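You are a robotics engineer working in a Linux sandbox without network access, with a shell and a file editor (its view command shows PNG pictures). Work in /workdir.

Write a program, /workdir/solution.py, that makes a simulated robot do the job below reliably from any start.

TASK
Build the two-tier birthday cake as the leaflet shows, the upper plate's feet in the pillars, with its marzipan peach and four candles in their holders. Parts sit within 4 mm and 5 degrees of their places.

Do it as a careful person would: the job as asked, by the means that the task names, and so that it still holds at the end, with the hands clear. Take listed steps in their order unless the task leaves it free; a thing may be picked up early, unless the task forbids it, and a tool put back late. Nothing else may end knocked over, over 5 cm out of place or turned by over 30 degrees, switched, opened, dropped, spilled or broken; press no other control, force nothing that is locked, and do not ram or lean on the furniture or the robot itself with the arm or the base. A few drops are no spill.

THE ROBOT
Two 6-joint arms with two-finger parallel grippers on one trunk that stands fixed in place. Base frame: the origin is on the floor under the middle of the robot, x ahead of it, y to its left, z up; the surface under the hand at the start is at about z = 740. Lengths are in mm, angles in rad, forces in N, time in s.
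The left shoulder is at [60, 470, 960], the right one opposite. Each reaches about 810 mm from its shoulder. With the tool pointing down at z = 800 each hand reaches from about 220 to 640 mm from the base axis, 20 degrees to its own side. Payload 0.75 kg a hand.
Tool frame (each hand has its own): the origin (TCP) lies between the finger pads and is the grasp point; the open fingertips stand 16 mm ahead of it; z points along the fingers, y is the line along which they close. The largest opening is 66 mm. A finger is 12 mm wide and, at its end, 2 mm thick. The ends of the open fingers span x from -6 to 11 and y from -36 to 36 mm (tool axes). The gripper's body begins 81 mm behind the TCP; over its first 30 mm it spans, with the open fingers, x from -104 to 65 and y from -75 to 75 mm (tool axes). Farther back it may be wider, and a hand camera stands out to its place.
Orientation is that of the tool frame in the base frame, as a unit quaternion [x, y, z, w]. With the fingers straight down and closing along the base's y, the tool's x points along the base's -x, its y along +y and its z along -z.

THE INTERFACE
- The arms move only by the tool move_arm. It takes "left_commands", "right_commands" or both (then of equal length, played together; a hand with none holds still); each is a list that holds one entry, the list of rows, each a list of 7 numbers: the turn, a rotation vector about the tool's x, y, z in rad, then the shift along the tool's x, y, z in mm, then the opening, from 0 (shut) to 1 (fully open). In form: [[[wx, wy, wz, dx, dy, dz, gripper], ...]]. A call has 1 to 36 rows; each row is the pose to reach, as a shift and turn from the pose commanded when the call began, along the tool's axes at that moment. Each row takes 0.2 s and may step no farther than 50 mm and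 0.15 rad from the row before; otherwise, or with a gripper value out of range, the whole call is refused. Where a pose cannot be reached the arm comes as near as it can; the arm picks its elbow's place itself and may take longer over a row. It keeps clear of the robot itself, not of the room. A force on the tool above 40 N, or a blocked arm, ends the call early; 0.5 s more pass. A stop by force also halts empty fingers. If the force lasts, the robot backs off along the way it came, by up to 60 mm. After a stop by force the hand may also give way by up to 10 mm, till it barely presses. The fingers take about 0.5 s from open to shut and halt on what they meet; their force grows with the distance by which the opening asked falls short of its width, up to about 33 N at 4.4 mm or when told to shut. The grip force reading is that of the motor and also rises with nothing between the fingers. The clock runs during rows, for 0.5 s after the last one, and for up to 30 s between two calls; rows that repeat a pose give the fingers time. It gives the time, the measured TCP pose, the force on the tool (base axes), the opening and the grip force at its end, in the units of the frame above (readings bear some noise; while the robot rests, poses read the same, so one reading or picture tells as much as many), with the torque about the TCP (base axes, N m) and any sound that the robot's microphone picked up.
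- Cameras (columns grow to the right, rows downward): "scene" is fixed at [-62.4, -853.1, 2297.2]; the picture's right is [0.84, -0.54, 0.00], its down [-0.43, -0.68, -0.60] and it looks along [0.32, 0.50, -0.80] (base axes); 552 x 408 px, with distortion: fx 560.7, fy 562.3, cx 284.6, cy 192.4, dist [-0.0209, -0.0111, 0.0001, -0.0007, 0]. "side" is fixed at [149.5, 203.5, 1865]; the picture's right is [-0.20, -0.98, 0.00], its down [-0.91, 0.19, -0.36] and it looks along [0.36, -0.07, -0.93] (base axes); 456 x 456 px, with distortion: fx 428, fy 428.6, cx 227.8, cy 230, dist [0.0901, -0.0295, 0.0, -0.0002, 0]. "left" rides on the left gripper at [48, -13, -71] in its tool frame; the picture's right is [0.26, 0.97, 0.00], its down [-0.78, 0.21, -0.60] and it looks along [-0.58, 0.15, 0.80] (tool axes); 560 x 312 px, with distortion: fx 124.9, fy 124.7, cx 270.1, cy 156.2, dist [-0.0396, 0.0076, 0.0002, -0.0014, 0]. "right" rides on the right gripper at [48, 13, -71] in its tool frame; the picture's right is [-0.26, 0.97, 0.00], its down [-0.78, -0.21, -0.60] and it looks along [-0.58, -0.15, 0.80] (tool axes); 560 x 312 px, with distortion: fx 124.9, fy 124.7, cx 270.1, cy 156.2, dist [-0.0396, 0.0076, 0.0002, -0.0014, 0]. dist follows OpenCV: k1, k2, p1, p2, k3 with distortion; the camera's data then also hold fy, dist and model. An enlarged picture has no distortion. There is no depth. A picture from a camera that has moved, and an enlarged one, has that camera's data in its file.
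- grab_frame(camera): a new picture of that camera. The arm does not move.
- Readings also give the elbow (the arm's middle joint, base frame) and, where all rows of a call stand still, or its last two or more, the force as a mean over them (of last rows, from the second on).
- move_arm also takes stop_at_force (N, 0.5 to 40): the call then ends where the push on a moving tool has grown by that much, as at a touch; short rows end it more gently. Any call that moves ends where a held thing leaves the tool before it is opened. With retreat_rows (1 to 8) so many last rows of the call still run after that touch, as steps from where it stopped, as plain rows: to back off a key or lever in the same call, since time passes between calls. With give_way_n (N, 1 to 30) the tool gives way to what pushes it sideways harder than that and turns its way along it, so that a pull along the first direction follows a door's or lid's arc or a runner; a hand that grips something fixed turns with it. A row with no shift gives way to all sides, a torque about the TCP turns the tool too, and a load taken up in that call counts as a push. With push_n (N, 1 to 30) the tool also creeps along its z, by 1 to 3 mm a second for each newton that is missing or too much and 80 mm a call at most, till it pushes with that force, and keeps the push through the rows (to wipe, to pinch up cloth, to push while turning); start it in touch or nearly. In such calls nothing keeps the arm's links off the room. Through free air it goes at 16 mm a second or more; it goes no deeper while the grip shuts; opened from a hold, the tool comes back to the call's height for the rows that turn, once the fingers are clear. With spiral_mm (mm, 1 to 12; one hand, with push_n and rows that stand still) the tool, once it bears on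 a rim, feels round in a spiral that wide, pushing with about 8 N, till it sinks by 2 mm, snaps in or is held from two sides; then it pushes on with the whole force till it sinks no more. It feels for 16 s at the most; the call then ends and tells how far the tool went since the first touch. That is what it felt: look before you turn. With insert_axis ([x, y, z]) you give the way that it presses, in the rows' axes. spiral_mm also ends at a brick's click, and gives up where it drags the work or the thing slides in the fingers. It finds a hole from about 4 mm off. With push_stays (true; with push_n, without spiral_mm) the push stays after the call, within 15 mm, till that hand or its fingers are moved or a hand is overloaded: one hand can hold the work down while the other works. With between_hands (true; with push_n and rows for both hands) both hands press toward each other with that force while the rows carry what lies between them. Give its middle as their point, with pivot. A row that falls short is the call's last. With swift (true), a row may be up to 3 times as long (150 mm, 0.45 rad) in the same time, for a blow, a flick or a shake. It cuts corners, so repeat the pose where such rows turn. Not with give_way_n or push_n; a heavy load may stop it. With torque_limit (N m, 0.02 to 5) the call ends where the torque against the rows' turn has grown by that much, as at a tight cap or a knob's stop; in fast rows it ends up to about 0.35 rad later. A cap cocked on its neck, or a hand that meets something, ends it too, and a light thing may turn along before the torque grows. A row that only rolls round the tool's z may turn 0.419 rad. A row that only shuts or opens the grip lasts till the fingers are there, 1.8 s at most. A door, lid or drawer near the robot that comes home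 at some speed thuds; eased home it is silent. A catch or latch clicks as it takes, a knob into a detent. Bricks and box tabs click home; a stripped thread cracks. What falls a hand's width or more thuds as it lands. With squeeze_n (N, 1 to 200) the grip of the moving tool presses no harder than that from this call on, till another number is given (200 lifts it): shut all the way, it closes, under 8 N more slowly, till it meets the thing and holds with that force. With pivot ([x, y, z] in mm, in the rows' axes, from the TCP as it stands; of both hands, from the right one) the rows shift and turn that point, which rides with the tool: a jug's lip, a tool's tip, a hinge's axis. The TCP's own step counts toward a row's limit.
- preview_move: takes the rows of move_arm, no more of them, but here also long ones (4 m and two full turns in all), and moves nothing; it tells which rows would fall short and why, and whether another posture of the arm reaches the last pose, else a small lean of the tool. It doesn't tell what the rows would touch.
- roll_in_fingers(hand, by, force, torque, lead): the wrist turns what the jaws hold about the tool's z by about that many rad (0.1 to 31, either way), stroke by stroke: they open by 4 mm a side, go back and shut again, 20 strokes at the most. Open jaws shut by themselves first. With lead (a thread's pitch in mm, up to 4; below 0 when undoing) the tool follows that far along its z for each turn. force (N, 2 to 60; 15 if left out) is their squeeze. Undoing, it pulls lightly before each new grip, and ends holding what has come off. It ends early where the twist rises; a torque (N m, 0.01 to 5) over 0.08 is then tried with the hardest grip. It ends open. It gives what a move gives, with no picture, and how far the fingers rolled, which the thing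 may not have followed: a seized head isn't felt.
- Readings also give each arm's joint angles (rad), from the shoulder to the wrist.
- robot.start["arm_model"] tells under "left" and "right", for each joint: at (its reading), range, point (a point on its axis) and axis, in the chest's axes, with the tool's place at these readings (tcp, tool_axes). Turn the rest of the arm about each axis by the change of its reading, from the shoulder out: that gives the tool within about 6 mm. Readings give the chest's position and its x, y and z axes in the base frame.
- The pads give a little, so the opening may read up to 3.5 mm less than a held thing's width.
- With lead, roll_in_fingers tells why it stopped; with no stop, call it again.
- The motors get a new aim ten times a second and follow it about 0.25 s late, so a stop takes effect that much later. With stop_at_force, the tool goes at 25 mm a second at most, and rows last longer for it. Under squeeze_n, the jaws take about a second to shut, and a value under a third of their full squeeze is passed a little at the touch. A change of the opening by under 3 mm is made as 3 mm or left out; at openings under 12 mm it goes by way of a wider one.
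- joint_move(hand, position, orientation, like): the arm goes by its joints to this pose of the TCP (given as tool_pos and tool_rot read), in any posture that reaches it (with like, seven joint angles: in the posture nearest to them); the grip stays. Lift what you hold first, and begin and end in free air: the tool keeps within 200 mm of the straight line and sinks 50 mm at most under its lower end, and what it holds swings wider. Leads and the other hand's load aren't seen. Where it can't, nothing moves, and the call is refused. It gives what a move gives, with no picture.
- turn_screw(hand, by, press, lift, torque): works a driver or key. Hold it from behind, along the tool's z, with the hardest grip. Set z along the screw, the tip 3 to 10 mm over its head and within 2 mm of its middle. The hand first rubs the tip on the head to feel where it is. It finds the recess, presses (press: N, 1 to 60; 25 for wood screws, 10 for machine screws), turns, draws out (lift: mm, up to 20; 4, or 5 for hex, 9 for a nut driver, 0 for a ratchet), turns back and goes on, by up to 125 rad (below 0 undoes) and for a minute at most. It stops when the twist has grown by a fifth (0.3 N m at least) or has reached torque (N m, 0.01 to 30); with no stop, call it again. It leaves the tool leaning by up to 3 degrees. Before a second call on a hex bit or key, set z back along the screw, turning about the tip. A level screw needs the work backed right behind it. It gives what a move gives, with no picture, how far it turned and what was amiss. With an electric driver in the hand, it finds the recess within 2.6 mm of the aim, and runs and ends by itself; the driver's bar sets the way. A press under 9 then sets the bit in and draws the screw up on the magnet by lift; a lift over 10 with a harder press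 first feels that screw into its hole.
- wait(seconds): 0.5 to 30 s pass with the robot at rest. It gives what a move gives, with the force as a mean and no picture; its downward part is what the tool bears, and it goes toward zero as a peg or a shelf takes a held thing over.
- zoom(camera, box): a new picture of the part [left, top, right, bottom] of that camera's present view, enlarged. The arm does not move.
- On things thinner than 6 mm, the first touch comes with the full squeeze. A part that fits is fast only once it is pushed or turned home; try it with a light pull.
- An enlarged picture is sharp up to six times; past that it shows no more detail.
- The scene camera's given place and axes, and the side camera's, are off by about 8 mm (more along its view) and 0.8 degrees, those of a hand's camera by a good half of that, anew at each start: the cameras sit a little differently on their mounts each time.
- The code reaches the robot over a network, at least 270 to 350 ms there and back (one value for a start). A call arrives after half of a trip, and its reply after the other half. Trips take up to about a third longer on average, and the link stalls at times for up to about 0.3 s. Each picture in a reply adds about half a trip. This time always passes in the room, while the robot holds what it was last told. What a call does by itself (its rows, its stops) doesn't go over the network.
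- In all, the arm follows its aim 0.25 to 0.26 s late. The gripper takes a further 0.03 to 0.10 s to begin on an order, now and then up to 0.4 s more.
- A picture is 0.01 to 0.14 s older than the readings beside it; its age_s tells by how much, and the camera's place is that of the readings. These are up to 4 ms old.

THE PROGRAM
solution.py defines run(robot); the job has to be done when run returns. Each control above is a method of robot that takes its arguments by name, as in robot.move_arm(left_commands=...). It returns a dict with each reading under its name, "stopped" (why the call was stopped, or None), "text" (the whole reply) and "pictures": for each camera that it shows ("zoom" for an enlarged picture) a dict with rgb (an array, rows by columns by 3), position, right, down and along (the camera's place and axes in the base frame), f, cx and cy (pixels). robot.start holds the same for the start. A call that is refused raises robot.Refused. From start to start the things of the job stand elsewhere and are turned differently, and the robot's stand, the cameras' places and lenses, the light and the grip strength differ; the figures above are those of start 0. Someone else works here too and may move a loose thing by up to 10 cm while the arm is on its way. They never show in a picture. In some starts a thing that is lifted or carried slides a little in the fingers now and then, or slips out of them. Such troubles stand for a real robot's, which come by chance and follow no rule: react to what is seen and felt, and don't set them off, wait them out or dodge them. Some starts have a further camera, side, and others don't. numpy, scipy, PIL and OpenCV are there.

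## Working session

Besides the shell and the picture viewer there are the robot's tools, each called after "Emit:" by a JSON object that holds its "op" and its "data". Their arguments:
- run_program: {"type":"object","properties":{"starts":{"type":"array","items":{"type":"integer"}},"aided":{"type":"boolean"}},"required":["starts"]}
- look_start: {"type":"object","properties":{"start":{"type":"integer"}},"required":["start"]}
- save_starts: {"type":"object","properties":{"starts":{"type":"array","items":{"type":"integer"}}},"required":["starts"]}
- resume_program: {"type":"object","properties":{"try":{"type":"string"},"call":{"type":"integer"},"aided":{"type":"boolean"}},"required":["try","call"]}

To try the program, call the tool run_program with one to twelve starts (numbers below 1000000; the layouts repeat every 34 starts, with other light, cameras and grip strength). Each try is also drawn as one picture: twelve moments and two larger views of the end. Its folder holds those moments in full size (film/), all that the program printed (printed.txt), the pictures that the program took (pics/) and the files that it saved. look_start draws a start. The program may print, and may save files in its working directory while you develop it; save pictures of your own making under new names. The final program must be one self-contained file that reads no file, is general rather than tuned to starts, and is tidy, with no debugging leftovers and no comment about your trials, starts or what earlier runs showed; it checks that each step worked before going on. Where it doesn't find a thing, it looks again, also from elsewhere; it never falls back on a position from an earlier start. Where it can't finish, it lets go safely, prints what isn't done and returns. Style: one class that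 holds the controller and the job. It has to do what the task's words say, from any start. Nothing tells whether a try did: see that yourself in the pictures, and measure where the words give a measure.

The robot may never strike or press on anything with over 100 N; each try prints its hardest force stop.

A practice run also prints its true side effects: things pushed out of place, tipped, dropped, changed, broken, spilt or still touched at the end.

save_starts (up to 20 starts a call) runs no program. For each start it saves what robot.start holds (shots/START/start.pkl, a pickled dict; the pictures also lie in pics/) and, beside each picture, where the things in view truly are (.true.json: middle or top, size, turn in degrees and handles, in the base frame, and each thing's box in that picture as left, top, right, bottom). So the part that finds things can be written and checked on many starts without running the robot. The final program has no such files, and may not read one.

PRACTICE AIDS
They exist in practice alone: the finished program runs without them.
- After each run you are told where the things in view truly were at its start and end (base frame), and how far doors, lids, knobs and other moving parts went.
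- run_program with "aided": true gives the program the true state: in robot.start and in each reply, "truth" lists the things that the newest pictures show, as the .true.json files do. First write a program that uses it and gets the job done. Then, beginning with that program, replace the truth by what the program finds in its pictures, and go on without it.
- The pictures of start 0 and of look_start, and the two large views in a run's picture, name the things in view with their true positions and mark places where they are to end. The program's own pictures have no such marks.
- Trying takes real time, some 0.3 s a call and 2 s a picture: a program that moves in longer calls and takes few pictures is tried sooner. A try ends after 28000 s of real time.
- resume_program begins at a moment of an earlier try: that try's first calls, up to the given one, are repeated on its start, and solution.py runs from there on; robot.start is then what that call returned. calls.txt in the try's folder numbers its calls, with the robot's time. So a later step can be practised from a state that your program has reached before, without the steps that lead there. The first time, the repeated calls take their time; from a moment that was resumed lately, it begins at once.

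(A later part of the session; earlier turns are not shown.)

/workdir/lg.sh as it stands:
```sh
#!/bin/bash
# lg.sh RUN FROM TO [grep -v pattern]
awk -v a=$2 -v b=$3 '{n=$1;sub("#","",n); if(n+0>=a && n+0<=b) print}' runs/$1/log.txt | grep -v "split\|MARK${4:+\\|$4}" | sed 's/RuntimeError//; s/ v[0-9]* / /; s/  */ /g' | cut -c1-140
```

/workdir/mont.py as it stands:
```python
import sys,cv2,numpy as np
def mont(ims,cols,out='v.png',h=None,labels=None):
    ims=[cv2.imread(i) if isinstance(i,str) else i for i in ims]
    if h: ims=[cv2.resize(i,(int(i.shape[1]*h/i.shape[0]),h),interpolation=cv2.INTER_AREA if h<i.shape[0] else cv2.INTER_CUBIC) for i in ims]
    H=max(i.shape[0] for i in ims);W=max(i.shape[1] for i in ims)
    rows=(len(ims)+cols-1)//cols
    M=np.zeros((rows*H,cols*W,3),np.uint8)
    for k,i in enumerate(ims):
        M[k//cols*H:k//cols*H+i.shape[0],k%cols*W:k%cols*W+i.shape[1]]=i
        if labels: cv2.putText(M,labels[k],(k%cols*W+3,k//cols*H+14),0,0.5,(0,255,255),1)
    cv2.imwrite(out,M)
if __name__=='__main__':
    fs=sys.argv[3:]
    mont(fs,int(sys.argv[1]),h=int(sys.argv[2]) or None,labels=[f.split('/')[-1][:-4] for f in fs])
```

```bash
cd /workdir && cat src/50_survey.py
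```

```text
    # ------------------------------------------------------------ finding things

    def sweep(self):
        """Yields views of the whole table from the hands' cameras, from new places each time."""
        for arm in self.arms.values():
            self.park(self.other(arm))
            for x, y in ((380, 400), (620, 400), (620, 130), (380, 130)):
                point = np.array([x, -arm.side * y, TABLE])
                self.vantage(arm, point, 100, (300, 400), (0.95, 1.5))
                yield self.look(arm.name, point, 190)

    def spot(self, name, shape, views, top, headings=(0.0,)):
        """Where on the table the outline of a thing agrees best with the views."""
        x, y, heading = grid(np.arange(280, 860, 14.0), np.arange(-550, 620, 14.0), headings)
        frames = pose(turn(2, heading), np.c_[x, y, np.full(len(x), top)])
        for solid in self.solids("table", "unknown", "riser", name, *self.parts):
            frames = frames[distance_from(solid, frames[:, :3, 3] * [1, 1, 0] + (TABLE + 46) * UP) > 10]
        shares = np.zeros(len(frames))
        for view in views:
            seen = np.flatnonzero(in_picture(view, project(view, frames[:, :3, 3])))
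            for batch in (seen[k:k + 500] for k in range(0, len(seen), 500)):
                shares[batch] += agreement(shape[::len(shape) // 40 | 1], view, frames[batch], 12.0).clip(0) ** 2
        frames = list(frames[np.argsort(-shares)[:30]])
        return fit_outline(shape, views, [self.places.get(name, frames[0])] + frames, [10, 10, 0, 0, 0, 0.1], finest=2.0)[0]

    def find_cake(self, name):
        """Looks for a cake with one camera after the other, till its pattern of holes is seen."""
        fixed = (self.look(camera, np.array([530.0, 200.0, TABLE]), 450)
                 for camera in self.lenses if camera not in self.arms)
        for view in itertools.chain(fixed, self.sweep(), self.sweep()):
            guess = self.spot(name, OUTLINES[name], [view], HOLES[name].top)
            seen = sight(self.look(view.camera, guess[:3, 3], HOLES[name].size + 25), name, guess, slack=0.12)
            if seen:
                self.places[name] = seen.pose
                return
        raise RuntimeError(f"the {name} is nowhere to be seen")

    def calibrate(self):
        """Learns the errors of both arms from many views of the cakes' holes."""
        sightings = []
        for arm in self.arms.values():
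            self.park(self.other(arm))
            names = ["large cake"] * 11
            if arm is self.nearest_arm(self.places["small cake"][:3, 3]):
                names += ["small cake"] * 4
            used = [self.joints(arm)]

            def sameness(q, lines, lengths):
                return -norm((q[:, None] - used) * [3, 3, 2, 0.7, 1, 0.5]).min(axis=1).clip(0, 1.5)

            for name in names:
                known = sum(seen.view.camera == arm.name and seen.name == name for seen in sightings)
                guess, size = self.places[name], HOLES[name].size
                self.vantage(arm, guess[:3, 3], size, (170 if known else 260, 340), (0.6, 1.5), sameness)
                used.append(self.joints(arm))
                view = self.look(arm.name, guess[:3, 3], size + (10 if known > 2 else 30 if known else 70))
                seen = sight(view, name, guess, slack=0.08 if known > 2 else 0.22)
                if seen:
                    sightings.append(seen)
                    if known < 3:
                        self.adjust(sightings)
            if sum(seen.view.camera == arm.name for seen in sightings) < 7:
                raise RuntimeError(f"the {arm.name} camera saw the cakes too seldom")
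        if self.adjust(sightings) > 1.5:
            raise RuntimeError("the views of the cakes do not agree")

    def adjust(self, sightings):
        """Fits the errors of the arms and the places of the cakes to sightings of holes. Returns the misfit."""
        arms, names = list(self.arms.values()), sorted({seen.name for seen in sightings})
        spreads = [ARM_SPREAD] * 2 + [np.array([100.0, 100.0, 1.0])] * len(names)
        cuts, spread = np.cumsum([len(part) for part in spreads])[:-1], np.concatenate(spreads)

        def unpack(x):
            values = np.split(x * spread, cuts)
            return values[:2], {name: nudged(self.places[name], np.r_[value[:2], 0, 0, 0, value[2]])
                                for name, value in zip(names, values[2:])}

        def misfit(x):
            values, places = unpack(x)
            misses = [x]
            for arm, errors in zip(arms, values):
                own = [seen for seen in sightings if seen.view.camera == arm.name]
                frames = self.camera_pose(arm.name, np.reshape([seen.view.joints for seen in own], (-1, 6)), errors)
                for seen, frame in zip(own, frames):
                    holes = outward(places[seen.name], HOLES[seen.name].points[seen.index])
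                    miss = (project(seen.view, holes, frame) - seen.pixels).ravel()
                    miss /= 0.3 + 0.15 * scale_at(seen.view, seen.pose[:3, 3])
                    misses.append(miss / (1 + np.mean(miss ** 2) / 4) ** 0.25)
            return np.concatenate(misses)

        first = np.concatenate([arm.errors for arm in arms] + [np.zeros(3 * len(names))])
        result = least_squares(misfit, first / spread, method="lm", ftol=1e-5)
        values, places = unpack(result.x)
        self.places.update(places)
        for arm, errors in zip(arms, values):
            arm.errors = errors
        return np.sqrt(np.mean(result.fun[len(spread):] ** 2))

    def survey(self):
        """Calibrates the arms and finds out what stands on the table."""
        for arm in self.arms.values():
            self.park(arm)
        for name in HOLES:
            self.find_cake(name)
        self.calibrate()
        self.places["room"] = pose(np.eye(3), self.places["large cake"][:3, 3])
        self.places["riser"] = self.places["small cake"]
        self.take_stock()

    def take_stock(self):
        """Looks over the table for the leaflet, the blocks and every part whose place is not known."""
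        views = list(self.sweep())
        self.places["leaflet"] = self.spot("leaflet", OUTLINES["leaflet"], views, TABLE, np.linspace(-0.6, 0.6, 13))
        for name in BLOCKS:
            views += self.find_block(name, views)
        self.places.pop("unknown", None)
        self.study_loose_parts()
        for kind in PARTS:
            self.search(kind, views)

    def find_block(self, name, views):
        """Finds a block with the parts that have not been taken from it. Returns close views of it."""
        block = BLOCKS[name]
        left = [part for part in self.of_kind(block.kind) if part.slot is not None]
        shape = np.vstack([OUTLINES[name]] + [standing(block.kind, block.places[part.slot]) for part in left])
        guess = self.spot(name, shape, views, block.top, HEADINGS[::2])
        views = next(self.close_views(guess[:3, 3], 100))
        frame, shares = fit_outline(shape, views, guess, [8, 8, 0, 0, 0, 0.05], finest=1.0)
        if shares.max() > 0.35:
            self.places[name] = turned_like(frame, self.places.get(name, frame), block.period)
            for part in left:
                part.sure = part.pose is not None or "unknown" in self.places
                part.pose = self.places[name] @ pose(np.eye(3), block.places[part.slot])
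        elif left:
            raise RuntimeError(f"the {name} was not found")
        return views

    def of_kind(self, kind):
        return [part for part in self.parts if part.kind == kind]

    def close_views(self, point, size):
        """Yields two, three and four close views of a point, which may be moved meanwhile, each from another side."""
        carrier, views = self.carrier(), []
        arm = self.other(carrier) if carrier else self.nearest_arm(point)

        def sameness(q, lines, lengths):
            return lengths / 250 + sum(2 * np.clip(1 - angle_between(lines, point - view.pose[:3, 3]), 0, 1)
                                       for view in views)

        self.park(self.other(arm))
        for _ in range(4):
            self.vantage(arm, point, size, (100 + size, 280 + size), (0.5, 1.45 if len(views) < 2 else 1.0), sameness)
            views.append(self.look(arm.name, point, size + 10))
            if len(views) > 1:
                yield views

    def blots(self, kind, views):
        """Yields the places where the views show something of a part's colour and size, the likeliest first."""
        model, cell = PARTS[kind], 2.5
        x, y = np.meshgrid(np.arange(200, 850, cell), self.places["room"][1, 3] + np.arange(-680, 590, cell))
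        points = np.dstack([x, y, np.full(x.shape, TABLE)])
        for solid in self.solids("table", "stand", "room", "leaflet", *self.parts):
            over = distance_from(solid, points * [1, 1, 0] + solid.pose[2, 3] * UP) < 0
            points[over, 2] = points[over, 2].clip(solid.pose[2, 3] + solid.half[-1])
        points += model.rest[1] * UP
        body, around = (cv2.getStructuringElement(cv2.MORPH_ELLIPSE, (int(size / cell) | 1,) * 2)
                        for size in (model.girth, 45))
        found = []
        for view in views:
            image = np.nan_to_num(tint(model.paint, colours_at(view, points)), nan=20.0).clip(0)
            image = cv2.morphologyEx(cv2.morphologyEx(image, cv2.MORPH_TOPHAT, around), cv2.MORPH_OPEN, body)
            image = cv2.GaussianBlur(np.where(image < 8, image, 0), (0, 0), model.girth / cell / 2)
            peaks = (image == ndimage.maximum_filter(image, 7)) & (image > 0.25)
            found += zip(image[peaks], points[peaks], itertools.repeat(view))
        for _, point, view in sorted(found, key=lambda blot: -blot[0]):
            if distance_to(self.solids(), np.linspace(point, view.pose[:3, 3], 150)).min() > 2.5:
                yield point

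    def search(self, kind, views):
        """Finds the missing parts of a kind, by a close look at whatever resembles them in the views."""
        tried = []
        for point in self.blots(kind, views):
            missing = [part for part in self.of_kind(kind) if part.pose is None]
            if not missing or len(tried) >= 8:
                return
            if all(norm(point - old) > 15 for old in tried):
                tried.append(point)
                missing[0].pose, missing[0].sure = pose(np.eye(3), point - PARTS[kind].middle * UP), False
                self.study(missing[0])

    def match(self, part, views, guess, shift, tilt, covers=()):
        """Fits the outline of a part, as far as it does not stick in something, near a guessed pose."""
        shape, model = OUTLINES[part.kind], PARTS[part.kind]
        room = distance_to([*covers, *self.solids("table", part)], outward(guess, shape[:, :3]))
        shown = room > -np.maximum(shape[:, 3] / 2, 1.5)
        shape = shape[shown] if shown.mean() > 0.3 else shape
        middle, both = model.middle * UP, views[0].camera != views[-1].camera

        def doubt(frames):
            return 0.02 * norm((inward(guess, outward(frames, middle)) - middle) / [3, 3, 6]) ** 2

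        fit = fit_outline(shape, views, guess, [shift] * 3 + [tilt] * 3, model.middle, 1.0 if both else 0.5,
                          keep_range=len(views) == 1, doubt=doubt)
        return triangulate(shape, views, fit[0], model.ends, model.middle) if both else fit

    def guesses(self, part, views):
        """Poses of a part, turned every way, about the places near it where the views agree on its colour."""
        model = PARTS[part.kind]
        points = middle_of(part) + self.random.normal(size=(30000, 3)) * [18, 18, 12]
        values = np.array([np.nan_to_num(tint(model.paint, colours_at(view, points))) for view in views])
        values = np.sort(values - np.median(values, axis=1, keepdims=True).clip(0), axis=0)[-2].clip(0.02, 1.5)
        values *= distance_to(self.solids(part), points) > 0.6 * model.girth
        middles = self.random.choice(points, 1500, p=values ** 4 / np.sum(values ** 4))
        axes = unit(self.random.normal(size=(1500, 3)) * np.repeat([[1, 1, 1], [1, 1, 0.05], [1, 1, 9]], [600, 700, 200], 0))
        return pose(upright(axes), middles - model.middle * axes)

    def study(self, part):
        """Finds out exactly how a part lies. One that is not there counts as missing."""
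        model, point = PARTS[part.kind], middle_of(part)
        others = [hull for other in self.of_kind(part.kind)
                  if other is not part and other.pose is not None and other.sure for hull in hulls(other)]
        for views in self.close_views(point, 20 + np.ptp(model.ends) / 2):
            views = [blanked(view, others) for view in views]
            fresh = fit_outline(OUTLINES[part.kind], views, self.guesses(part, views), [3] * 3 + [0.2] * 3, model.middle)[0]
            frame, shares = max((self.match(part, views, guess, 3.0, 0.2) for guess in (part.pose, fresh)),
                                key=lambda fit: fit[1].sum())
            if np.sort(shares)[-2] > (0.5 if model.paint == WHITE else 0.56 - 0.06 * len(views)):
                self.settle(part, frame)
                return
            if shares.max() < 0.25:
                break
            point[:] = outward(frame, model.middle * UP)
        part.pose = part.seat = None

    def study_loose_parts(self):
        for part in self.parts:
            if part.pose is not None and not part.sure:
                self.study(part)

    def settle(self, part, frame, slack=5.0):
        """Notes where a part was seen, and the seat that it rests in, if any."""
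        model = PARTS[part.kind]
        part.pose, part.sure, part.seat = frame, True, None
        leaning = model.slender and angle_between(frame[:3, 2], UP) > 0.075
        for index in self.free_seats(part.kind):
            miss = middle_of(part) - outward(self.seat(part.kind, index), model.middle * UP)
            if norm(miss[:2]) < slack and abs(miss[2]) < 2.8 and not leaning:
                part.seat = index

    def confirm(self, part, index, views):
        """Checks by the views, or else by closer ones, where a part is that should be in a seat."""
        frame, shares = self.match(part, views, self.seat(part.kind, index), 1.5, 0.0)
        self.settle(part, frame, 2.5)
        if shares.max() < 0.3 or part.seat is None:
            self.study(part)

    def seated_on(self, name):
        return [part for part in self.parts if part.seat is not None and PARTS[part.kind].cake == name]

    def cake_outline(self, name):
        """A cake's empty holes and what stands in the others."""
        model, seated = HOLES[name], self.seated_on(name)
        places = np.reshape([PARTS[part.kind].seats[part.seat] for part in seated], (-1, 3))
        shape = [standing(part.kind, place) for part, place in zip(seated, places)]
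        shape += [rim(DARK, hole, model.radius, 20) for hole in model.points if np.all(norm(places - hole) > 10)]
        return np.vstack(shape)

    def track(self, name, views, shift=0.0):
        """Follows a cake that may have turned, and slid a little more or less than the shift."""
        old, shape = self.places[name], self.cake_outline(name)
        if name == "small cake":
            shape = np.vstack([shape, OUTLINES["plate"]])
        turns = pose(turn(2, np.linspace(-0.75, 0.75, 21)), np.zeros(3))
        new, shares = fit_outline(shape, views, shifted(old, shift) @ turns, [4, 4, 3, 0, 0, 0.04])
        if shares.max() < 0.3:
            raise RuntimeError(f"the {name} is not where it was")
        self.move_cake(name, turned_like(new, old, np.pi / 2))

    def move_cake(self, name, new):
        """Notes a new pose of a cake and of all that goes with it."""
        old = self.places[name]
        change, shift = new @ np.linalg.inv(old), (new - old)[:3, 3]
        names = list(HOLES) if self.stacked() else [name]
        if name == "small cake" and self.on_riser() and norm(shift) > 22:
            names.append("riser")
        for moved in names:
            own = change if moved == name == "small cake" else shifted(change, -shift * UP)
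            self.places[moved] = own @ self.places[moved]
            for part in self.seated_on(moved):
                part.pose = own @ part.pose

    def inspect(self, name):
        """Looks again where a cake stands and whether its parts are in their seats. A candle vouches for its holder."""
        old = self.places[name]
        views = next(self.close_views(old[:3, 3], 80))
        try:
            self.track(name, views)
        except RuntimeError:
            place = self.spot(name, OUTLINES[name], next(self.close_views(old[:3, 3], 150)), old[2, 3])[:3, 3]
            views = next(self.close_views(place, 120))
            self.track(name, views, place - old[:3, 3])
        for part in reversed(self.seated_on(name)):
            if part.kind != "holder" or part.seat in self.free_seats("candle"):
                self.confirm(part, part.seat, views)
        for part in self.parts:
            for index in self.free_seats(part.kind) if PARTS[part.kind].cake == name else ():
                seat = self.seat(part.kind, index)
                if part.pose is None and not self.carrier():
                    frame, shares = self.match(part, views, seat, 1.5, 0.0)
                    if shares.mean() > 0.45:
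                        self.settle(part, frame)
                elif part.pose is not None and part.seat is None and norm((part.pose - seat)[:3, 3]) < 12:
                    self.confirm(part, index, views)
```

```bash
cd /workdir && cat src/70_plate.py src/35_things.py
```

```text
    # ------------------------------------------------------------ the upper tier

    def on_pillars(self):
        """The pose of the small cake when its feet are in the pillars."""
        tops = [outward(part.pose, PARTS["pillar"].ends[1] * UP) for part in self.of_kind("pillar")]
        return pose(self.places["large cake"][:3, :3], np.mean(tops, axis=0) + (TIER - 1) * UP)

    def stacked(self):
        if self.free_seats("pillar"):
            return False
        miss = difference(self.on_pillars(), self.places["small cake"])
        return norm(miss[:2]) < 4 and abs(miss[2]) < 2.5 and abs(wrap(miss[5], np.pi / 2)) < 0.07

    def on_riser(self):
        return self.places["small cake"][2, 3] < HOLES["small cake"].top + 20

    def stack(self):
        """Sets the plate on the pillars. Its rim can't be pinched without harm to the cake, so one finger goes under
        it, between two feet, and the other rests lightly on the cake."""
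        if self.carrier():
            self.lower_plate(self.carrier())
        elif self.on_riser():
            self.inspect("large cake")
        for _ in range(5):
            self.inspect("small cake")
            if self.stacked() or self.free_seats("pillar"):
                break
            arm = self.nearest_arm(self.places["small cake"][:3, 3])
            way = self.plate_way(arm)
            if way.twist:
                self.turn_plate(arm, way)
            else:
                self.lift_plate(arm, way)
                self.lower_plate(arm)
        if not self.stacked():
            raise RuntimeError("the plate does not rest in the pillars")

    def plate_way(self, arm):
        """The best side from which to take the plate, and the twist that first gets its feet out of the way."""
        cake, goal = self.places["small cake"], self.on_pillars()
        solids = self.solids("table", "small cake", "riser", *self.of_kind("pillar"))

        def worth(sides, hand, stages):
            q = posture(arm, sides[:, None] @ np.array([under_plate(hand, *stage) for stage in stages]), -1)
            easy = ease(arm, q).min(axis=1)
            room = clearance(arm, np.nan_to_num(q).reshape(-1, 6), hand_beads(WIDEST), solids)
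            room = room.reshape(len(q), -1).min(axis=1)
            return np.where((easy > 0) & (room > -6), np.minimum(room / 15, 1) + np.minimum(easy, 0.3), -np.inf)

        sides, ways = pose(turn(2, np.radians(np.arange(-150, 150, 2.0))), cake[:3, 3]), []
        stages = [OVER_RIM, AT_RIM, (54, -7, 8, WIDEST), (31, -7, 8, WIDEST), (31, 160, 0, CLASP)]
        for hand in (1, -1):
            rated = {way: worth(shifted(sides, -26 * way * sides[:, :3, 1]), hand, stages) for way in (-1, 0, 1)}
            for k, side in enumerate(sides):
                askew = wrap(bearing(side[:3, 0]) - bearing(cake[:3, 0]) + 0.05 * hand, np.pi / 2)
                twist = askew if abs(askew) > 0.34 else 0.0
                at_start = min(rated[0][k], rated[np.sign(twist)][k]) - (0.9 if twist else 4 * askew ** 2)
                if at_start > -np.inf and (self.on_riser() or not twist):
                    ends = goal @ pose(turn(2, askew - twist - 0.05 * hand + np.arange(4) * np.pi / 2), np.zeros(3))
                    at_ends = worth(ends, hand, [(40, 0, 0, CLASP), (90, 0, 0, CLASP), (15, 75, 0, CLASP)])
                    ways += [Record(hand=hand, side=side, twist=twist, end=end, worth=at_start + at_end)
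                             for end, at_end in zip(ends, at_ends) if at_end > -np.inf]
        if not ways:
            raise RuntimeError("there is no room to take the plate")
        return max(ways, key=lambda way: way.worth)

    def come_to_plate(self, arm, side, hand):
        self.grip(arm, WIDEST, GENTLE)
        self.travel(arm, posture(arm, side @ under_plate(hand, *OVER_RIM), -1))
        arm.way_out = side @ under_plate(hand, *AT_RIM)
        self.glide(arm, arm.way_out, within=1.2)

    def turn_plate(self, arm, way):
        """Turns the plate on its riser by pushing a foot aside with the lower finger."""
        aside = -np.sign(way.twist) * way.side[:3, 1]
        first, last = (shifted(way.side, aside * by) for by in (60 * np.sin(np.pi / 4 - abs(way.twist)) - 23, 26))
        self.come_to_plate(arm, first, way.hand)
        for side, reach in ((first, 37), (last, 37), (shifted(last, -10 * aside), 37)):
            self.glide(arm, side @ under_plate(way.hand, reach, -7, 9, WIDEST))
        arm.way_out = side @ under_plate(way.hand, *AT_RIM)
        self.withdraw(arm)

    def clasp_plate(self, arm, side, hand, reach):
        """Slides the lower finger under the plate and shuts the hand till the upper one bears on the cake."""
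        self.glide(arm, side @ under_plate(hand, reach + 1, -7, 8, arm.opening), within=1.2)
        for height, opening in ((-5, 56), (-3, 50)):
            self.glide(arm, side @ under_plate(hand, reach, height, 6.5, arm.opening), learn=False)
            self.relax(arm)
            self.grip(arm, opening, GENTLE)
        self.grip(arm, CLASP, GENTLE)

    def sight_plate(self, camera, guess, spread):
        """The pose of the small cake as its plate shows it."""
        view = self.look(camera, outward(guess, -TIER * UP), 85)
        frame, shares = fit_outline(OUTLINES["plate"], [view], guess, spread, -TIER)
        if shares[0] < 0.15:
            raise RuntimeError("the plate is not where it should be")
        return frame

    def lift_plate(self, arm, way):
        """Takes the plate and carries it over the pillars. Where the riser keeps the finger from the plate's middle,
        the plate is first drawn part way off it."""
        cake, side, hand = self.places["small cake"], way.side, way.hand
        self.come_to_plate(arm, side, hand)
        for _ in range(4):
            reach = max(14, 31 - inward(side, self.places["riser"][:3, 3])[0] if self.on_riser() else 0)
            self.clasp_plate(arm, side, hand, reach)
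            if reach < 18:
                break
            self.places["small cake"] = shifted(cake, (14 - reach) * side[:3, 0])
            for farther in np.linspace(0, reach - 8, 4)[1:]:
                self.glide(arm, side @ under_plate(hand, reach + farther, 2, 7, CLASP), learn=False)
            self.relax(arm)
            self.grip(arm, 62, GENTLE)
            cake = self.sight_plate(arm.name, self.places["small cake"], [4, 4, 0.2, 0, 0, 0.02])
            self.places["small cake"], side = cake, pose(side[:3, :3], cake[:3, 3])
        else:
            raise RuntimeError("the plate does not follow the fingers")
        held = np.linalg.inv(side @ under_plate(hand, reach + 2, 1.5, 0, CLASP)) @ cake
        arm.load, arm.way_out = Record(kind="small cake", pose=held, width=CLASP, tries=0), None
        for height, slope in ((8, 3), (12, 1), (20, 0), (way.end[2, 3] + 75 - cake[2, 3], 0)):
            self.glide(arm, side @ under_plate(hand, reach, height, slope, CLASP), stride=50)
        self.glide(arm, way.end @ under_plate(hand, reach + 2, 75, 0, CLASP), stride=60)

    def lower_plate(self, arm):
        """Brings the feet down into the pillars, guided by the other hand's camera, and takes the fingers away."""
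        load, watcher, top = arm.load, self.other(arm).name, self.places["large cake"][:3, 3]

        def over_pillars(height):
            goal = turned_like(self.on_pillars(), self.tool(arm) @ load.pose, np.pi / 2)
            return shifted(goal, height * UP) @ np.linalg.inv(load.pose)

        tools = np.array([backed(over_pillars(height), back) for back in (0, 75) for height in (0, 35)])
        self.watch(arm, posture(arm, tools, -1), top + 78 * UP, 75, (0.6, 0.9))
        self.track("large cake", [self.look(watcher, top + 25 * UP, 80)])
        self.glide(arm, over_pillars(35), stride=25)
        for height, play in ((17, 4.0), (12, 2.0)):
            self.relax(arm)
            tool = self.tool(arm)
            frame = self.sight_plate(watcher, tool @ load.pose, play * np.repeat([1, 0.02], 3))
            load.pose = np.linalg.inv(tool) @ frame
            self.glide(arm, over_pillars(height), within=0.7)
        for height in (7, 3, -1.5):
            self.glide(arm, over_pillars(height), learn=False)
        self.places["small cake"], arm.load = over_pillars(0) @ load.pose, None
        self.relax(arm)
        self.grip(arm, 62, GENTLE)
        arm.way_out = backed(self.tool(arm), 75)
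        self.withdraw(arm)

# ---------------------------------------------------------------- the things of the job
# Cakes and blocks have their origin in the middle of their top, the leaflet in the middle of its lower edge, and a
# part on its axis at the height where it rests in its seat.

FEET = ring(60, 4, np.pi / 4)
LEAFLET_LEAN = pose(turn(1, 0.49), np.zeros(3))
SOLIDS = {
    "table": [box((-500, 1500), (-1500, 1500), (-200, 0))],
    "stand": [box((-500, 180), (-1500, 1500), (0, 95)), box((-500, 130), (-1500, 1500), (0, 200))],
    "unknown": [box((200, 1500), (-1500, 1500), (0, 150)), box((680, 1500), (-1500, 150), (0, 300)),
                box((-500, 1500), (620, 1500), (0, 900))],
    "room": [box((385, 900), (-1500, 1500), (-200, 900)), box((-900, 900), (590, 900), (-200, 900))],
    "large cake": [drum(116, (-82, -69)), drum(96, (-82, 1))],
    "small cake": [drum(48, (-45, 0)), drum(73, (-49, -44))],
    "riser": [drum(42, (-93, -85)), drum(29, (-93, -49))],
    "pillar block": [box((-50, 50), (-50, 50), (-40, 0))],
    "candle block": [box((-115, 115), (-45, 45), (-26, 0))],
    "leaflet": placed(LEAFLET_LEAN, [box((0, 150), (-215, 215), (0, 300))]),
    "pillar": [drum(10.5, (0, 50)), drum(6, (-64, 0))],
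    "peach": [ball(13, 12.5), drum(2.3, (-18, 0))],
    "holder": [drum(8, (0, 13)), drum(2.3, (-18, 0))],
    "candle": [drum(3, (0, 62))],
}

SPIKE = [((-17.5, -14.5), (1.0, 2.1), 3), ((-13, -2), (2.3, 2.3), 7)]
SQUARE = ring(np.sqrt(2), 4, np.pi / 4)
OUTLINES = {
    "large cake": np.vstack([rim(WARM, 0.0, 92, 16, 1), rim(WARM, -66.0, 92, 16, -1)]),
    "small cake": np.vstack([rim(WARM, 0.0, 45, 16, 1), rim(WARM, -42.0, 45, 16, -1)]),
    "plate": np.vstack([rim(PALE, -45.0, 73.2, 72)] + [rim(DARK, foot - 45 * UP, 5.0, 16) for foot in FEET]),
    "pillar block": np.vstack([border(paint, SQUARE * 50, 12) for paint in (WARM, LIGHT)]),
    "candle block": np.vstack([border(paint, SQUARE * [115, 45, 0], 18) for paint in (WARM, LIGHT)]),
    "leaflet": border(LIGHT, outward(LEAFLET_LEAN, SQUARE[:, ::-1] * [0, 210, 150] + 150 * UP), 15),
    "pillar": np.vstack([flanks(WHITE, (-63, -58), (3.4, 5.6), 2), flanks(WHITE, (-55, -3), (6, 6), 14),
                         flanks(WHITE, (1, 4), (10.5, 10.5), 2), flanks(WHITE, (10, 36), (8, 8), 6),
                         flanks(WHITE, (43, 49), (10.5, 10.5), 3), rim(WHITE, -64.0, 3, 3, -1),
                         rim(WHITE, 0.0, 10.5, 8, -1), rim(WHITE, 50.0, 10.5, 12), rim(DARK, 50.0, 6.3, 12)]),
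    "peach": np.vstack([flanks(WHITE, *piece) for piece in SPIKE]
                       + [rim(WHITE, -18.0, 0.8, 2, -1), rim(RED, 12.5, 13.0, 32, ball=True),
                          flanks(GREEN, (26.5, 29), (1.5, 1.7), 3), rim(GREEN, 29.5, 1.7, 4, 1)]),
    "holder": edged(*[flanks(GREEN, *piece) for piece in SPIKE], rim(GREEN, -18.0, 0.8, 2, -1),
                    flanks(GREEN, (1, 9.5), (7.3, 7.3), 6), rim(GREEN, 0.0, 7.3, 10, -1), rim(GREEN, 13.0, 8.4, 12, 1),
                    rim(DARK, 13.0, 4.6, 8)),
    "candle": np.vstack([edged(rim(BLUE, 0.0, 2.4, 8, -1), flanks(BLUE, (1.5, 10), (2.7, 2.7), 6),
                               flanks(BLUE, (14, 54), (2.7, 2.7), 12), flanks(BLUE, (56.5, 59.5), (2.6, 1.3), 4),
                               rim(BLUE, 60.0, 1.1, 3, 1)), flanks(BLANK, (-8, -2), (2.7, 2.7), 7)]),
}

# middle and girth: height and radius of the part's body; ends: its lowest and highest point; rest: tilt and height of
# its middle when it lies on the table; seats: its places on its cake; depth: how deep it goes in; drop and spare: how
# far above its seat it is let go, and by how much the fingers open; grips: height and width of a place to hold it, and
# how far the fingers reach past its axis; force: the squeeze in N.
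PARTS = {
    "pillar": Record(paint=WHITE, middle=28.0, girth=8.0, ends=(-64, 50), rest=(np.pi / 2, 10.5), slender=True,
                     cake="large cake", seats=FEET, depth=64.0, drop=38.0, spare=9.0,
                     grips=[(28.0, 16.0, 8.0)], force=200),
    "peach": Record(paint=RED, middle=12.5, girth=13.0, ends=(-18, 26), rest=(1.25, 13.0), slender=False,
                    cake="small cake", seats=np.zeros((1, 3)), depth=18.0, drop=5.0, spare=8.0,
                    grips=[(12.5, 26.0, 8.0)], force=4),
    "holder": Record(paint=GREEN, middle=6.5, girth=7.5, ends=(-18, 13), rest=(np.pi / 2, 7.5), slender=False,
                     cake="small cake", seats=ring(31, 4), depth=18.0, drop=8.5, spare=6.0,
                     grips=[(7.0, 15.0, 6.0), (9.5, 15.0, 5.0), (-8.0, 4.6, 3.5)], force=200),
    "candle": Record(paint=BLUE, middle=40.0, girth=3.0, ends=(0, 60), rest=(np.pi / 2, 3.0), slender=True,
                     cake="small cake", seats=ring(31, 4, height=2.0), depth=11.0, drop=2.5, spare=8.0,
                     grips=[(44.0, 6.0, 7.0), (44.0, 6.0, 3.5)], force=200),
}
STEPS = ("pillar", "small cake", "peach", "holder", "candle")
HEADINGS = np.radians(np.arange(-180, 180, 6.0))
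# The blocks: the height of their top, the turn after which they look the same, and the parts that come in them.
BLOCKS = {
    "pillar block": Record(top=780.0, period=np.pi / 2, kind="pillar", places=25 * SQUARE + 30 * UP),
    "candle block": Record(top=766.0, period=2 * np.pi, kind="candle",
                           places=np.array([[45.0 * k - 88, 25, -20] for k in range(4)])),
}


def standing(kind, place):
    """A coarse outline of what shows above a surface of a part that stands in it at that place."""
    rows = OUTLINES[kind] + np.pad(place, (0, 7))
    return rows[rows[:, 2] >= 0][::3]


def grasps(height, width, bite):
    """The tool poses in a part's frame that hold it at one place, in rows of one slope and roll; and for each row a
    liking for work at a seat and for laying the part on the table."""
    slope, roll = grid(np.radians(np.arange(-85, 86, 10.0)), [0, np.pi])
    depth = np.clip((bite - 5 * np.abs(np.sin(slope))) / np.cos(slope), 0, 7)
    pads = np.c_[np.full(len(slope), PAD_MIDDLE), np.zeros(len(slope)), FINGERTIP - depth]
    axes = attitude(HEADINGS, slope[:, None], roll[:, None])
    return Record(tools=pose(axes, height * UP - np.einsum("nmij,nj->nmi", axes, pads)), width=width, bite=bite,
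                  liking=0.1 * (bite - 7) - 0.06 * roll - 0.2 * np.abs(slope - 0.5),
                  for_table=0.1 * (bite - 7) - 0.5 * slope ** 2)


def rate(arm, tools, width, spare, solids, floor=TABLE - 2.5):
    """How well the arm can hold a thing at each tool pose, come there along its fingers and leave upward (below 0: not
    at all); and the postures there, behind and above."""
    stages = np.stack([tools, backed(tools, STANDOFF), shifted(tools, LIFT * UP)], axis=-3)
    q = np.array([posture(arm, stages, bend) for bend in (1, -1)])
    easy = np.minimum(ease(arm, q).min(axis=-1), 0.8 - np.ptp(q, axis=-2).max(axis=-1))
    hand = hand_beads(width + spare, spare)
    lowest = (tools[..., 2, :3] @ hand[:, :3].T).min(axis=-1) + tools[..., 2, 3]
    room = np.where((easy > 0) & (lowest > floor), AMPLE, -np.inf)
    for stage in (THERE, BEHIND, ABOVE):
        good = room > -2
        room[good] = np.minimum(room[good], clearance(arm, q[good][:, stage], hand, solids))
    scores = np.where(room > -2, np.minimum((room + 2) / 10, 1) * (0.7 + easy.clip(0, 0.3)), -1.0)
    return scores.max(axis=0), np.where((scores[0] >= scores[1])[..., None, None], q[0], q[1])


def under_plate(hand, reach, height, slope, gap):
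    """A tool pose in the small cake's frame, rolled to one hand (1) or the other (-1), with the lower fingertip that
    far from the plate's middle and that high over its underside. The slope is in degrees."""
    axes = attitude(0.0, np.radians(slope), hand * np.pi / 2)
    return pose(axes, [-reach, 0, height - TIER] - axes @ [PAD_MIDDLE, -hand * gap / 2, FINGERTIP])


def between_pads(frame, middle):
    """A part's pose in the tool frame once the closing fingers have centred it."""
    axis = unit(frame[:3, 2] * [1, 0, 1])
    return pose(swing(frame[:3, 2], axis) @ frame[:3, :3], outward(frame, middle * UP) * [1, 0, 1] - middle * axis)


def load_beads(load):
    """What a hand holds as a row of balls in the tool frame."""
    return np.array([[*outward(solid.pose, offset * UP), solid.half[0]] for solid in placed(load.pose, SOLIDS[load.kind])
                     for offset in np.linspace(-1, 1, 5) * max(solid.half[-1] - solid.half[0], 0)])


def hulls(part):
    """Points round each piece of a part."""
    return [outward(solid.pose, np.vstack([ring(solid.half[0] + 1, 12, height=end * solid.half[-1]) for end in (-1, 1)]))
            for solid in placed(part.pose, SOLIDS[part.kind])]


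def middle_of(part):
    return outward(part.pose, PARTS[part.kind].middle * UP)
```

```bash
cd /workdir && cat dev.py; ./lg.sh 043_start63 850 875; ./lg.sh 043_start63 1025 1050; grep STOP runs/043_start63/log.txt; sed -n '862,870p' runs/043_start63/calls.txt | cut -c1-400
```

```text
import sys,pickle,time,traceback,copy,os
from cake import *
import cake
np.set_printoptions(precision=2,suppress=True,linewidth=200)
R=np.radians
def fmt(F,mid=0): return f"{outward(F,mid*UP).round(1).tolist()} t{np.degrees(angle_between(F[:3,2],UP)):.1f}@{np.degrees(bearing(F[:3,2])):.0f}"
class Count:
    def __init__(s,r,n=0): s.r=r;s.n=n;s.start=r.start;s.Refused=r.Refused
    def __getattr__(s,k):
        def f(**a):
            s.n+=1;r=getattr(s.r,k)(**a)
            if r.get('stopped'): print(f'  #{s.n} STOP',r['stopped'][:110])
            for w in ('thud','click','crack','sound'):
                if w in r['text']: print(f'  #{s.n} SOUND',[l for l in r['text'].split('\n') if w in l][0][:100]);break
            if 'truth' in r: s.truth=r['truth']
            return r
        return f
class Dev(CakeBuilder):
    def __init__(s,robot,run=None):
        if run:
            s.__dict__.update(pickle.load(open(f'/workdir/runs/{run}','rb')));s.robot=Count(robot,s.calls);s.views=[];s.reading=robot.start;s.t0=time.time();s.fits=[];return
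        s.t0=time.time();s.views=[];s.tag='';s.fits=[]
        super().__init__(Count(robot))
        s.L,s.R=s.arms['left'],s.arms['right']
    def p(s,*a): print(f'#{getattr(getattr(s,"robot",0),"n",0)} v{len(s.views)}',*a,flush=True)
    def look(s,*a,**k):
        v=super().look(*a,**k);f=sys._getframe(1)
        while f.f_code.co_name in('both_views','close_views','<listcomp>'): f=f.f_back
        v.id=len(s.views);w=copy.copy(v);w.rgb=v.rgb.round().astype(np.uint8);w.logs=None;w.tag=s.tag or f.f_code.co_name;w.tools={n:s.tool(a) for n,a in s.arms.items()};w.gaps={n:s.gap(a) for n,a in s.arms.items()};s.views.append(w)
        return v
    def both_views(s,*a):
        V=super().both_views(*a)
        for v in V: s.views[v.id].pose=v.pose
        return V
    def adjust(s,S):
        s.mis=super().adjust(S);s.nS=len(S);return s.mis
    def calibrate(s):
        try: super().calibrate()
        finally: s.p('calibrated',s.nS,round(s.mis,2),[s.places[n][:2,3] for n in HOLES])
    def match(s,part,views,frames,*a,**k):
        F,sh=super().match(part,views,frames,*a,**k);m=PARTS[part.kind].middle;f=sys._getframe(1)
        while f.f_code.co_name[0]=='<': f=f.f_back
        s.fits.append((part.kind,[v.id for v in views],F,frames if np.ndim(frames)==2 else None,f.f_code.co_name))
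        s.p(f' f{len(s.fits)-1}',f.f_code.co_name,part.kind,fmt(F,m),sh,'d',(outward(F,m*UP)-outward(frames,m*UP)).round(1) if np.ndim(frames)==2 else 'global');return F,sh
    def track(s,n,*a):
        o=s.places[n]
        try: return super().track(n,*a)
        finally: s.p(' track',n,difference(s.places[n],o)[[0,1,2,5]]*[1,1,1,57.3],last[0])
    def sight_seat(s,k,i):
        o=s.seat(k,i);del hist[:];t=super().sight_seat(k,i);s.p(' seat slid',(s.seat(k,i)-o)[:2,3].round(1),'trims',*t.round(1),np.ravel(hist));return t
    def pick(s,t):
        T=t.part.pose@t.tool
        s.p('PICK',t.part.kind,t.arm.name,fmt(t.part.pose,PARTS[t.part.kind].middle),f'worth {t.worth:.2f} w{t.width} slope {np.degrees(np.arcsin(-T[2,2])):.0f} inpart {np.degrees(np.arcsin(-t.tool[2,2])):.0f} head {np.degrees(bearing(T[:3,2])):.0f} camup {t.tool[2,0]>0}')
        try: super().pick(t)
        finally: s.p(' gap',s.gap(t.arm),s.reading[t.arm.name+'_grip_force'])
    def insert(s,arm,index,Q):
        T=tool_pose(arm,Q[0]);s.p('INSERT',arm.load.kind,index,f'head {np.degrees(bearing(T[:3,2])):.0f}',s.seat(arm.load.kind,index)[:3,3],Q[0])
        super().insert(arm,index,Q);s.mark()
    def release(s,arm,*a):
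        s.p(' release',fmt(s.tool(arm)@arm.load.pose));super().release(arm,*a)
    def glide(s,arm,goal,*a,**k):
        super().glide(arm,goal,*a,**k)
        if k.get('learn')==False or k.get('within',9)<1: s.p('  at',(s.tool(arm)-goal)[:3,3].round(1),np.degrees(norm(difference(goal,s.tool(arm))[3:])).round(1))
    def send(s,arm,c,n=3):
        if n==2: s.p('  split')
        try: super().send(arm,c,n)
        except RuntimeError:
            q=s.joints(arm);P=links(arm,np.linspace(q,c,21))[2][:,:3,3];u=unit(P[-1]-P[0])
            s.p('REFUSED',arm.name,q,'->',c,P[0],P[-1],'sink',round(min(P[0,2],P[-1,2])-P[:,2].min()),'off',round(norm(np.cross(P-P[0],u)).max()),'other',s.joints(s.other(arm)));raise
    def mark(s):
        s.calls=s.robot.n;pickle.dump({k:v for k,v in s.__dict__.items() if k not in('robot','views','fits')},open(f'm{s.calls}.pkl','wb'));s.p('MARK',round(time.time()-s.t0),'s cpu',round(time.process_time()))
    def save(s,name='state.pkl'):
        s.calls=s.robot.n;pickle.dump({k:v for k,v in s.__dict__.items() if k!='robot'},open(name,'wb'))
    def survey(s):
        super().survey();s.p('surveyed',{n:s.places[n][:2,3].round(1).tolist() for n in (*BLOCKS,'leaflet')});s.mark()
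    def plate_way(s,arm):
        w=super().plate_way(arm);s.p('PLATE',w.hand,f'head {np.degrees(bearing(w.side[:3,0])):.0f}->{np.degrees(bearing(w.end[:3,0])):.0f} twist {np.degrees(w.twist):.0f} worth {w.worth:.2f}',w.side[:3,3]);return w
    def clasp_plate(s,arm,side,h,r):
        super().clasp_plate(arm,side,h,r);s.p(' clasp reach',round(r,1),s.gap(arm),s.reading[arm.name+'_grip_force'])
    def sight_plate(s,cam,g,sp):
        F=super().sight_plate(cam,g,sp);s.fits.append(('small cake',[len(s.views)-1],F,None,'plate'));s.p(f' f{len(s.fits)-1} plate',fmt(F,-49),'in tool',inward(s.tool(s.L),outward(F,-49*UP)),difference(F,g)*[1,1,1,57,57,57],last[0]);return F
    def stack(s):
        w=s.stacked();super().stack()
        if not w: s.mark()
    budget=1
    def attempt(s,step,*a):
        try: step(*a);return True
        except (RuntimeError,ValueError,s.robot.Refused) as e:
            s.p('SETBACK',repr(e)[:150],[f.name for f in traceback.extract_tb(e.__traceback__) if 'dev.py' not in f.filename][1:]);s.budget-=1
            s.mark()
            if s.budget<=0: raise SystemExit
    def go(s,f=None):
        try: (f or s.build)()
        except SystemExit: pass
        except Exception: print(traceback.format_exc()[-900:])
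        s.mark();s.save()
last=[0];hist=[];_fit=cake.fit_outline
def _spy(*a,**k):
    r=_fit(*a,**k);last[0]=r[1];hist.append(r[1]);return r
cake.fit_outline=_spy
def quiet():
    "everything goes to log.txt; only the last lines are printed"
    import atexit
    sys.stdout=open('log.txt','w')
def tail():
    sys.stdout.flush();sys.stdout=sys.__stdout__
#859 f58 pick holder [378.0, -312.1, 747.5] t89.9@-137 [0.59] d [ 0. -0. -0.2]
 #866 STOP stopped (right hand): the force on the tool passed its limit at 40 N (the readings are from after the stop); t
 #867 STOP stopped (right hand): the force on the tool passed its limit at 40 N (the readings are from after the stop); t
#867 at [ 1. -1.6 2.7] 0.5
#873 gap 13.3 20.7
#873 INSERT holder 3 head 66 [531.86 44.16 920. ] [ 0.73 0.74 1.09 0.77 0.52 -0.96]
#1036 f69 pick holder [456.8, -375.3, 747.0] t89.8@-161 [0.6] d [ 0.2 -0. 0. ]
 #1042 STOP stopped (right hand): the force on the tool passed its limit at 40 N (the readings are from after the stop); t
#1043 at [ 2.6 -2.8 3. ] 0.8
#1049 gap 14.3 20.6
#1049 INSERT holder 2 head 42 [500.77 74.64 920. ] [ 0.93 0.8 0.9 -0.2 0.69 0.29]
  #600 STOP stopped in row 3 (left hand): the held thing left the tool; the commanded pose is now the measured one
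  #620 STOP stopped in row 3 (left hand): the held thing left the tool; the commanded pose is now the measured one
  #866 STOP stopped (right hand): the force on the tool passed its limit at 40 N (the readings are from after the stop); t
  #867 STOP stopped (right hand): the force on the tool passed its limit at 40 N (the readings are from after the stop); t
  #1042 STOP stopped (right hand): the force on the tool passed its limit at 40 N (the readings are from after the stop); t
862 1111.8 s joint_move
863 1112.9 s joint_move
864 1114.1 s joint_move
865 1115.2 s joint_move
866 1116.6 s joint_move
867 1118.1 s joint_move
868 1119.7 s move_arm
869 1120.8 s joint_move
870 1121.9 s joint_move
```

```bash
cd /workdir && ls runs/043_start63 runs/043_start63/film; cat runs/043_start63/printed.txt | cut -c1-300; ./lg.sh 043_start63 800 960; cat off.py; cat fits.py pv.py
```

```text
runs/043_start63:
calls.txt
film
film.png
log.txt
m1024.pkl
m1093.pkl
m1160.pkl
m1226.pkl
m1276.pkl
m1336.pkl
m1390.pkl
m1411.pkl
m229.pkl
m299.pkl
m377.pkl
m431.pkl
m489.pkl
m557.pkl
m682.pkl
m740.pkl
m848.pkl
m912.pkl
pics
printed.txt
solution.py
state.pkl

runs/043_start63/film:
00_0s.png
01_46s.png
02_106s.png
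03_168s.png
04_272s.png
05_416s.png
06_631s.png
07_778s.png
08_958s.png
09_1179s.png
10_1529s.png
11_1827s.png
#489 v95 SETBACK RuntimeError('the pillar does not go into its seat') ['fill', 'insert']
 #1276 v199 SETBACK RuntimeError('the candle does not go into its seat') ['fill', 'insert']
 The cake is built.

#800 at [ 2.4 -0.6 3.2] 0.3
#808 gap 13.8 21.0
#808 INSERT holder 0 head -97 [563.04 75.3 920. ] [ 0.4 0.9 0.8 0.95 1.29 -1.55]
#820 seat slid [ 0.1 -0.4] trims [ 0. -0. 0.] [-0.2 -0. -0.2] [0.59 0.51]
#826 f55 sight_load holder [563.5, 74.5, 955.5] t1.7@-135 [0.48 0.38] d [-0.4 0.4 -0.6]
#834 at [-0. 0.6 -1.6] 0.4
#836 at [-0.8 -0.5 -0.8] 0.5
#838 at [-0.2 -0.1 -0.2] 0.6
#841 f56 sight_load holder [563.7, 75.0, 933.7] t8.0@-96 [0.44 0.35] d [ 0.3 -0. -0.2]
#841 release [563.0, 75.2, 926.8] t0.3@-180
#848 f57 confirm holder [563.8, 74.9, 927.1] t2.3@-136 [0.5 0.41] d [ 0.7 -0. 0.6]
#848 PICK holder right [378.0, -312.1, 747.7] t89.9@-137 worth 4.38 w15.0 slope 52 inpart 35 head 63 camup False
#859 f58 pick holder [378.0, -312.1, 747.5] t89.9@-137 [0.59] d [ 0. -0. -0.2]
 #866 STOP stopped (right hand): the force on the tool passed its limit at 40 N (the readings are from after the stop); t
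 #867 STOP stopped (right hand): the force on the tool passed its limit at 40 N (the readings are from after the stop); t
#867 at [ 1. -1.6 2.7] 0.5
#873 gap 13.3 20.7
#873 INSERT holder 3 head 66 [531.86 44.16 920. ] [ 0.73 0.74 1.09 0.77 0.52 -0.96]
#884 seat slid [ 0.1 -0. ] trims [-0. 0. -0.1] [0. 0. 0.] [0.6 0.54]
#891 f59 sight_load holder [531.8, 43.5, 959.3] t2.9@-33 [0.39 0.52] d [ 0.2 -1.3 -0.7]
#899 at [-0. -0.7 -0.4] 0.3
#900 at [-0.7 0.3 -0.3] 0.2
#902 at [-0.6 -0.7 -1. ] 0.3
#905 f60 sight_load holder [530.8, 43.3, 931.6] t5.4@144 [0.36 0.48] d [-0.2 -0.6 -0.4]
#905 release [531.3, 43.4, 924.7] t0.3@138
#912 f61 confirm holder [531.3, 43.4, 926.9] t2.1@-157 [0.54 0.51] d [-0.6 -0.7 0.4]
#912 PICK holder right [423.8, -355.8, 748.1] t88.9@36 worth 0.88 w15.0 slope 71 inpart -5 head -35 camup False
#919 f62 pick holder [423.6, -355.3, 747.9] t88.9@36 [0.56] d [-0.2 0.5 -0.2]
#926 at [-1. 0.7 2.7] 0.6
#933 gap 13.3 21.3
#944 at [0.5 1. 2.5] 0.4
#945 release [343.5, -0.4, 747.3] t90.0@137
from dev import *
from mont import mont
import glob
def load(run):
    d=pickle.load(open(glob.glob(f'/workdir/runs/{run}/state.pkl')[0],'rb'))
    s=Dev.__new__(Dev);s.__dict__.update(d)
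    for v in s.views: v.rgb=v.rgb.astype(np.float32);v.logs=np.log(v.rgb+12)
    return s
def planeview(v,O,U,V,ur,vr,k,step,gamma=1):
    a,b=np.meshgrid(np.arange(*ur,1/k),np.arange(*vr,1/k))
    uv=project(v,O+a[...,None]*U+b[...,None]*V).astype(np.float32)
    im=cv2.remap((255*(v.rgb[:,:,::-1]/255)**gamma).astype(np.uint8),uv[...,0],uv[...,1],cv2.INTER_CUBIC)
    for x in range(int(np.ceil(ur[0]/step))*step,ur[1],step): c=int(round((x-ur[0])*k));im[::5,c]=(0,255,255);cv2.putText(im,str(x),(c,im.shape[0]-3),0,.35,(0,255,255))
    for y in range(int(np.ceil(vr[0]/step))*step,vr[1],step): r=int(round((y-vr[0])*k));im[r,::5]=(0,255,255);cv2.putText(im,str(y),(0,r),0,.35,(0,255,255))
    return im

def draw(v,shape,F,im=None,col=(255,0,255)):
    im=v.rgb[:,:,::-1].astype(np.uint8).copy() if im is None else im
    got=[];old=cv2.remap
    def spy(a,m,*r,**k): got.append(m);return old(a,m,*r,**k)
    cv2.remap=spy;agreement(shape,v,F[None],0);cv2.remap=old
    for p in got[0][0]:
        if np.abs(p).max()<2000: cv2.circle(im,tuple(int(x) for x in (p*16).round()),16,col,-1,cv2.LINE_AA,4)
    return im

def mark(name):
    s=Dev.__new__(Dev);s.__dict__.update(pickle.load(open(f'/workdir/runs/{name}.pkl','rb')));s.views=[];s.fits=[];return s
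from off import *
s=load(sys.argv[1]);ims=[];lab=[]
for i in sys.argv[4:]:
    kind,ids,F,F0,tag=s.fits[int(i)]
    for j in ids:
        sh=OUTLINES[kind] if kind in PARTS else np.vstack([OUTLINES['plate']]+[rim(DARK,h,3.9,12) for h in HOLES[kind].points])
        im=draw(s.views[j],sh,F);c=int(np.clip(project(s.views[j],F[:3,3])[0],180,380))
        ims.append(im[:,c-180:c+180]);lab.append(f'f{i} v{j} {tag} {s.views[j].camera}')
mont(ims,int(sys.argv[2]),h=int(sys.argv[3]),labels=lab)
from off import *
s=load(sys.argv[1]);ims=[];lab=[]
for i in map(int,sys.argv[2:]):
  kind,ids,F=s.fits[i][:3];e=PARTS[kind].ends;k=min(9,600/(e[1]-e[0]+20))
  for j in ids:
    v=s.views[j];U=unit(np.cross(F[:3,2],F[:3,3]-v.pose[:3,3]));d=F[:3,3]-v.pose[:3,3];w=10 if kind=='candle' else 15
    ims.append(planeview(v,F[:3,3],U,-F[:3,2],(-w,w),(-e[1]-10,-e[0]+10),k,5,.6));lab.append(f'f{i} {v.camera}');print(i,v.camera,round(norm(d)),np.degrees(bearing(d)).round(),np.degrees(np.arcsin(-unit(d)[2])).round(),'offaxis',np.degrees(angle_between(d,v.pose[:3,2])).round())
mont(ims,len(ims),h=600,labels=lab)
```

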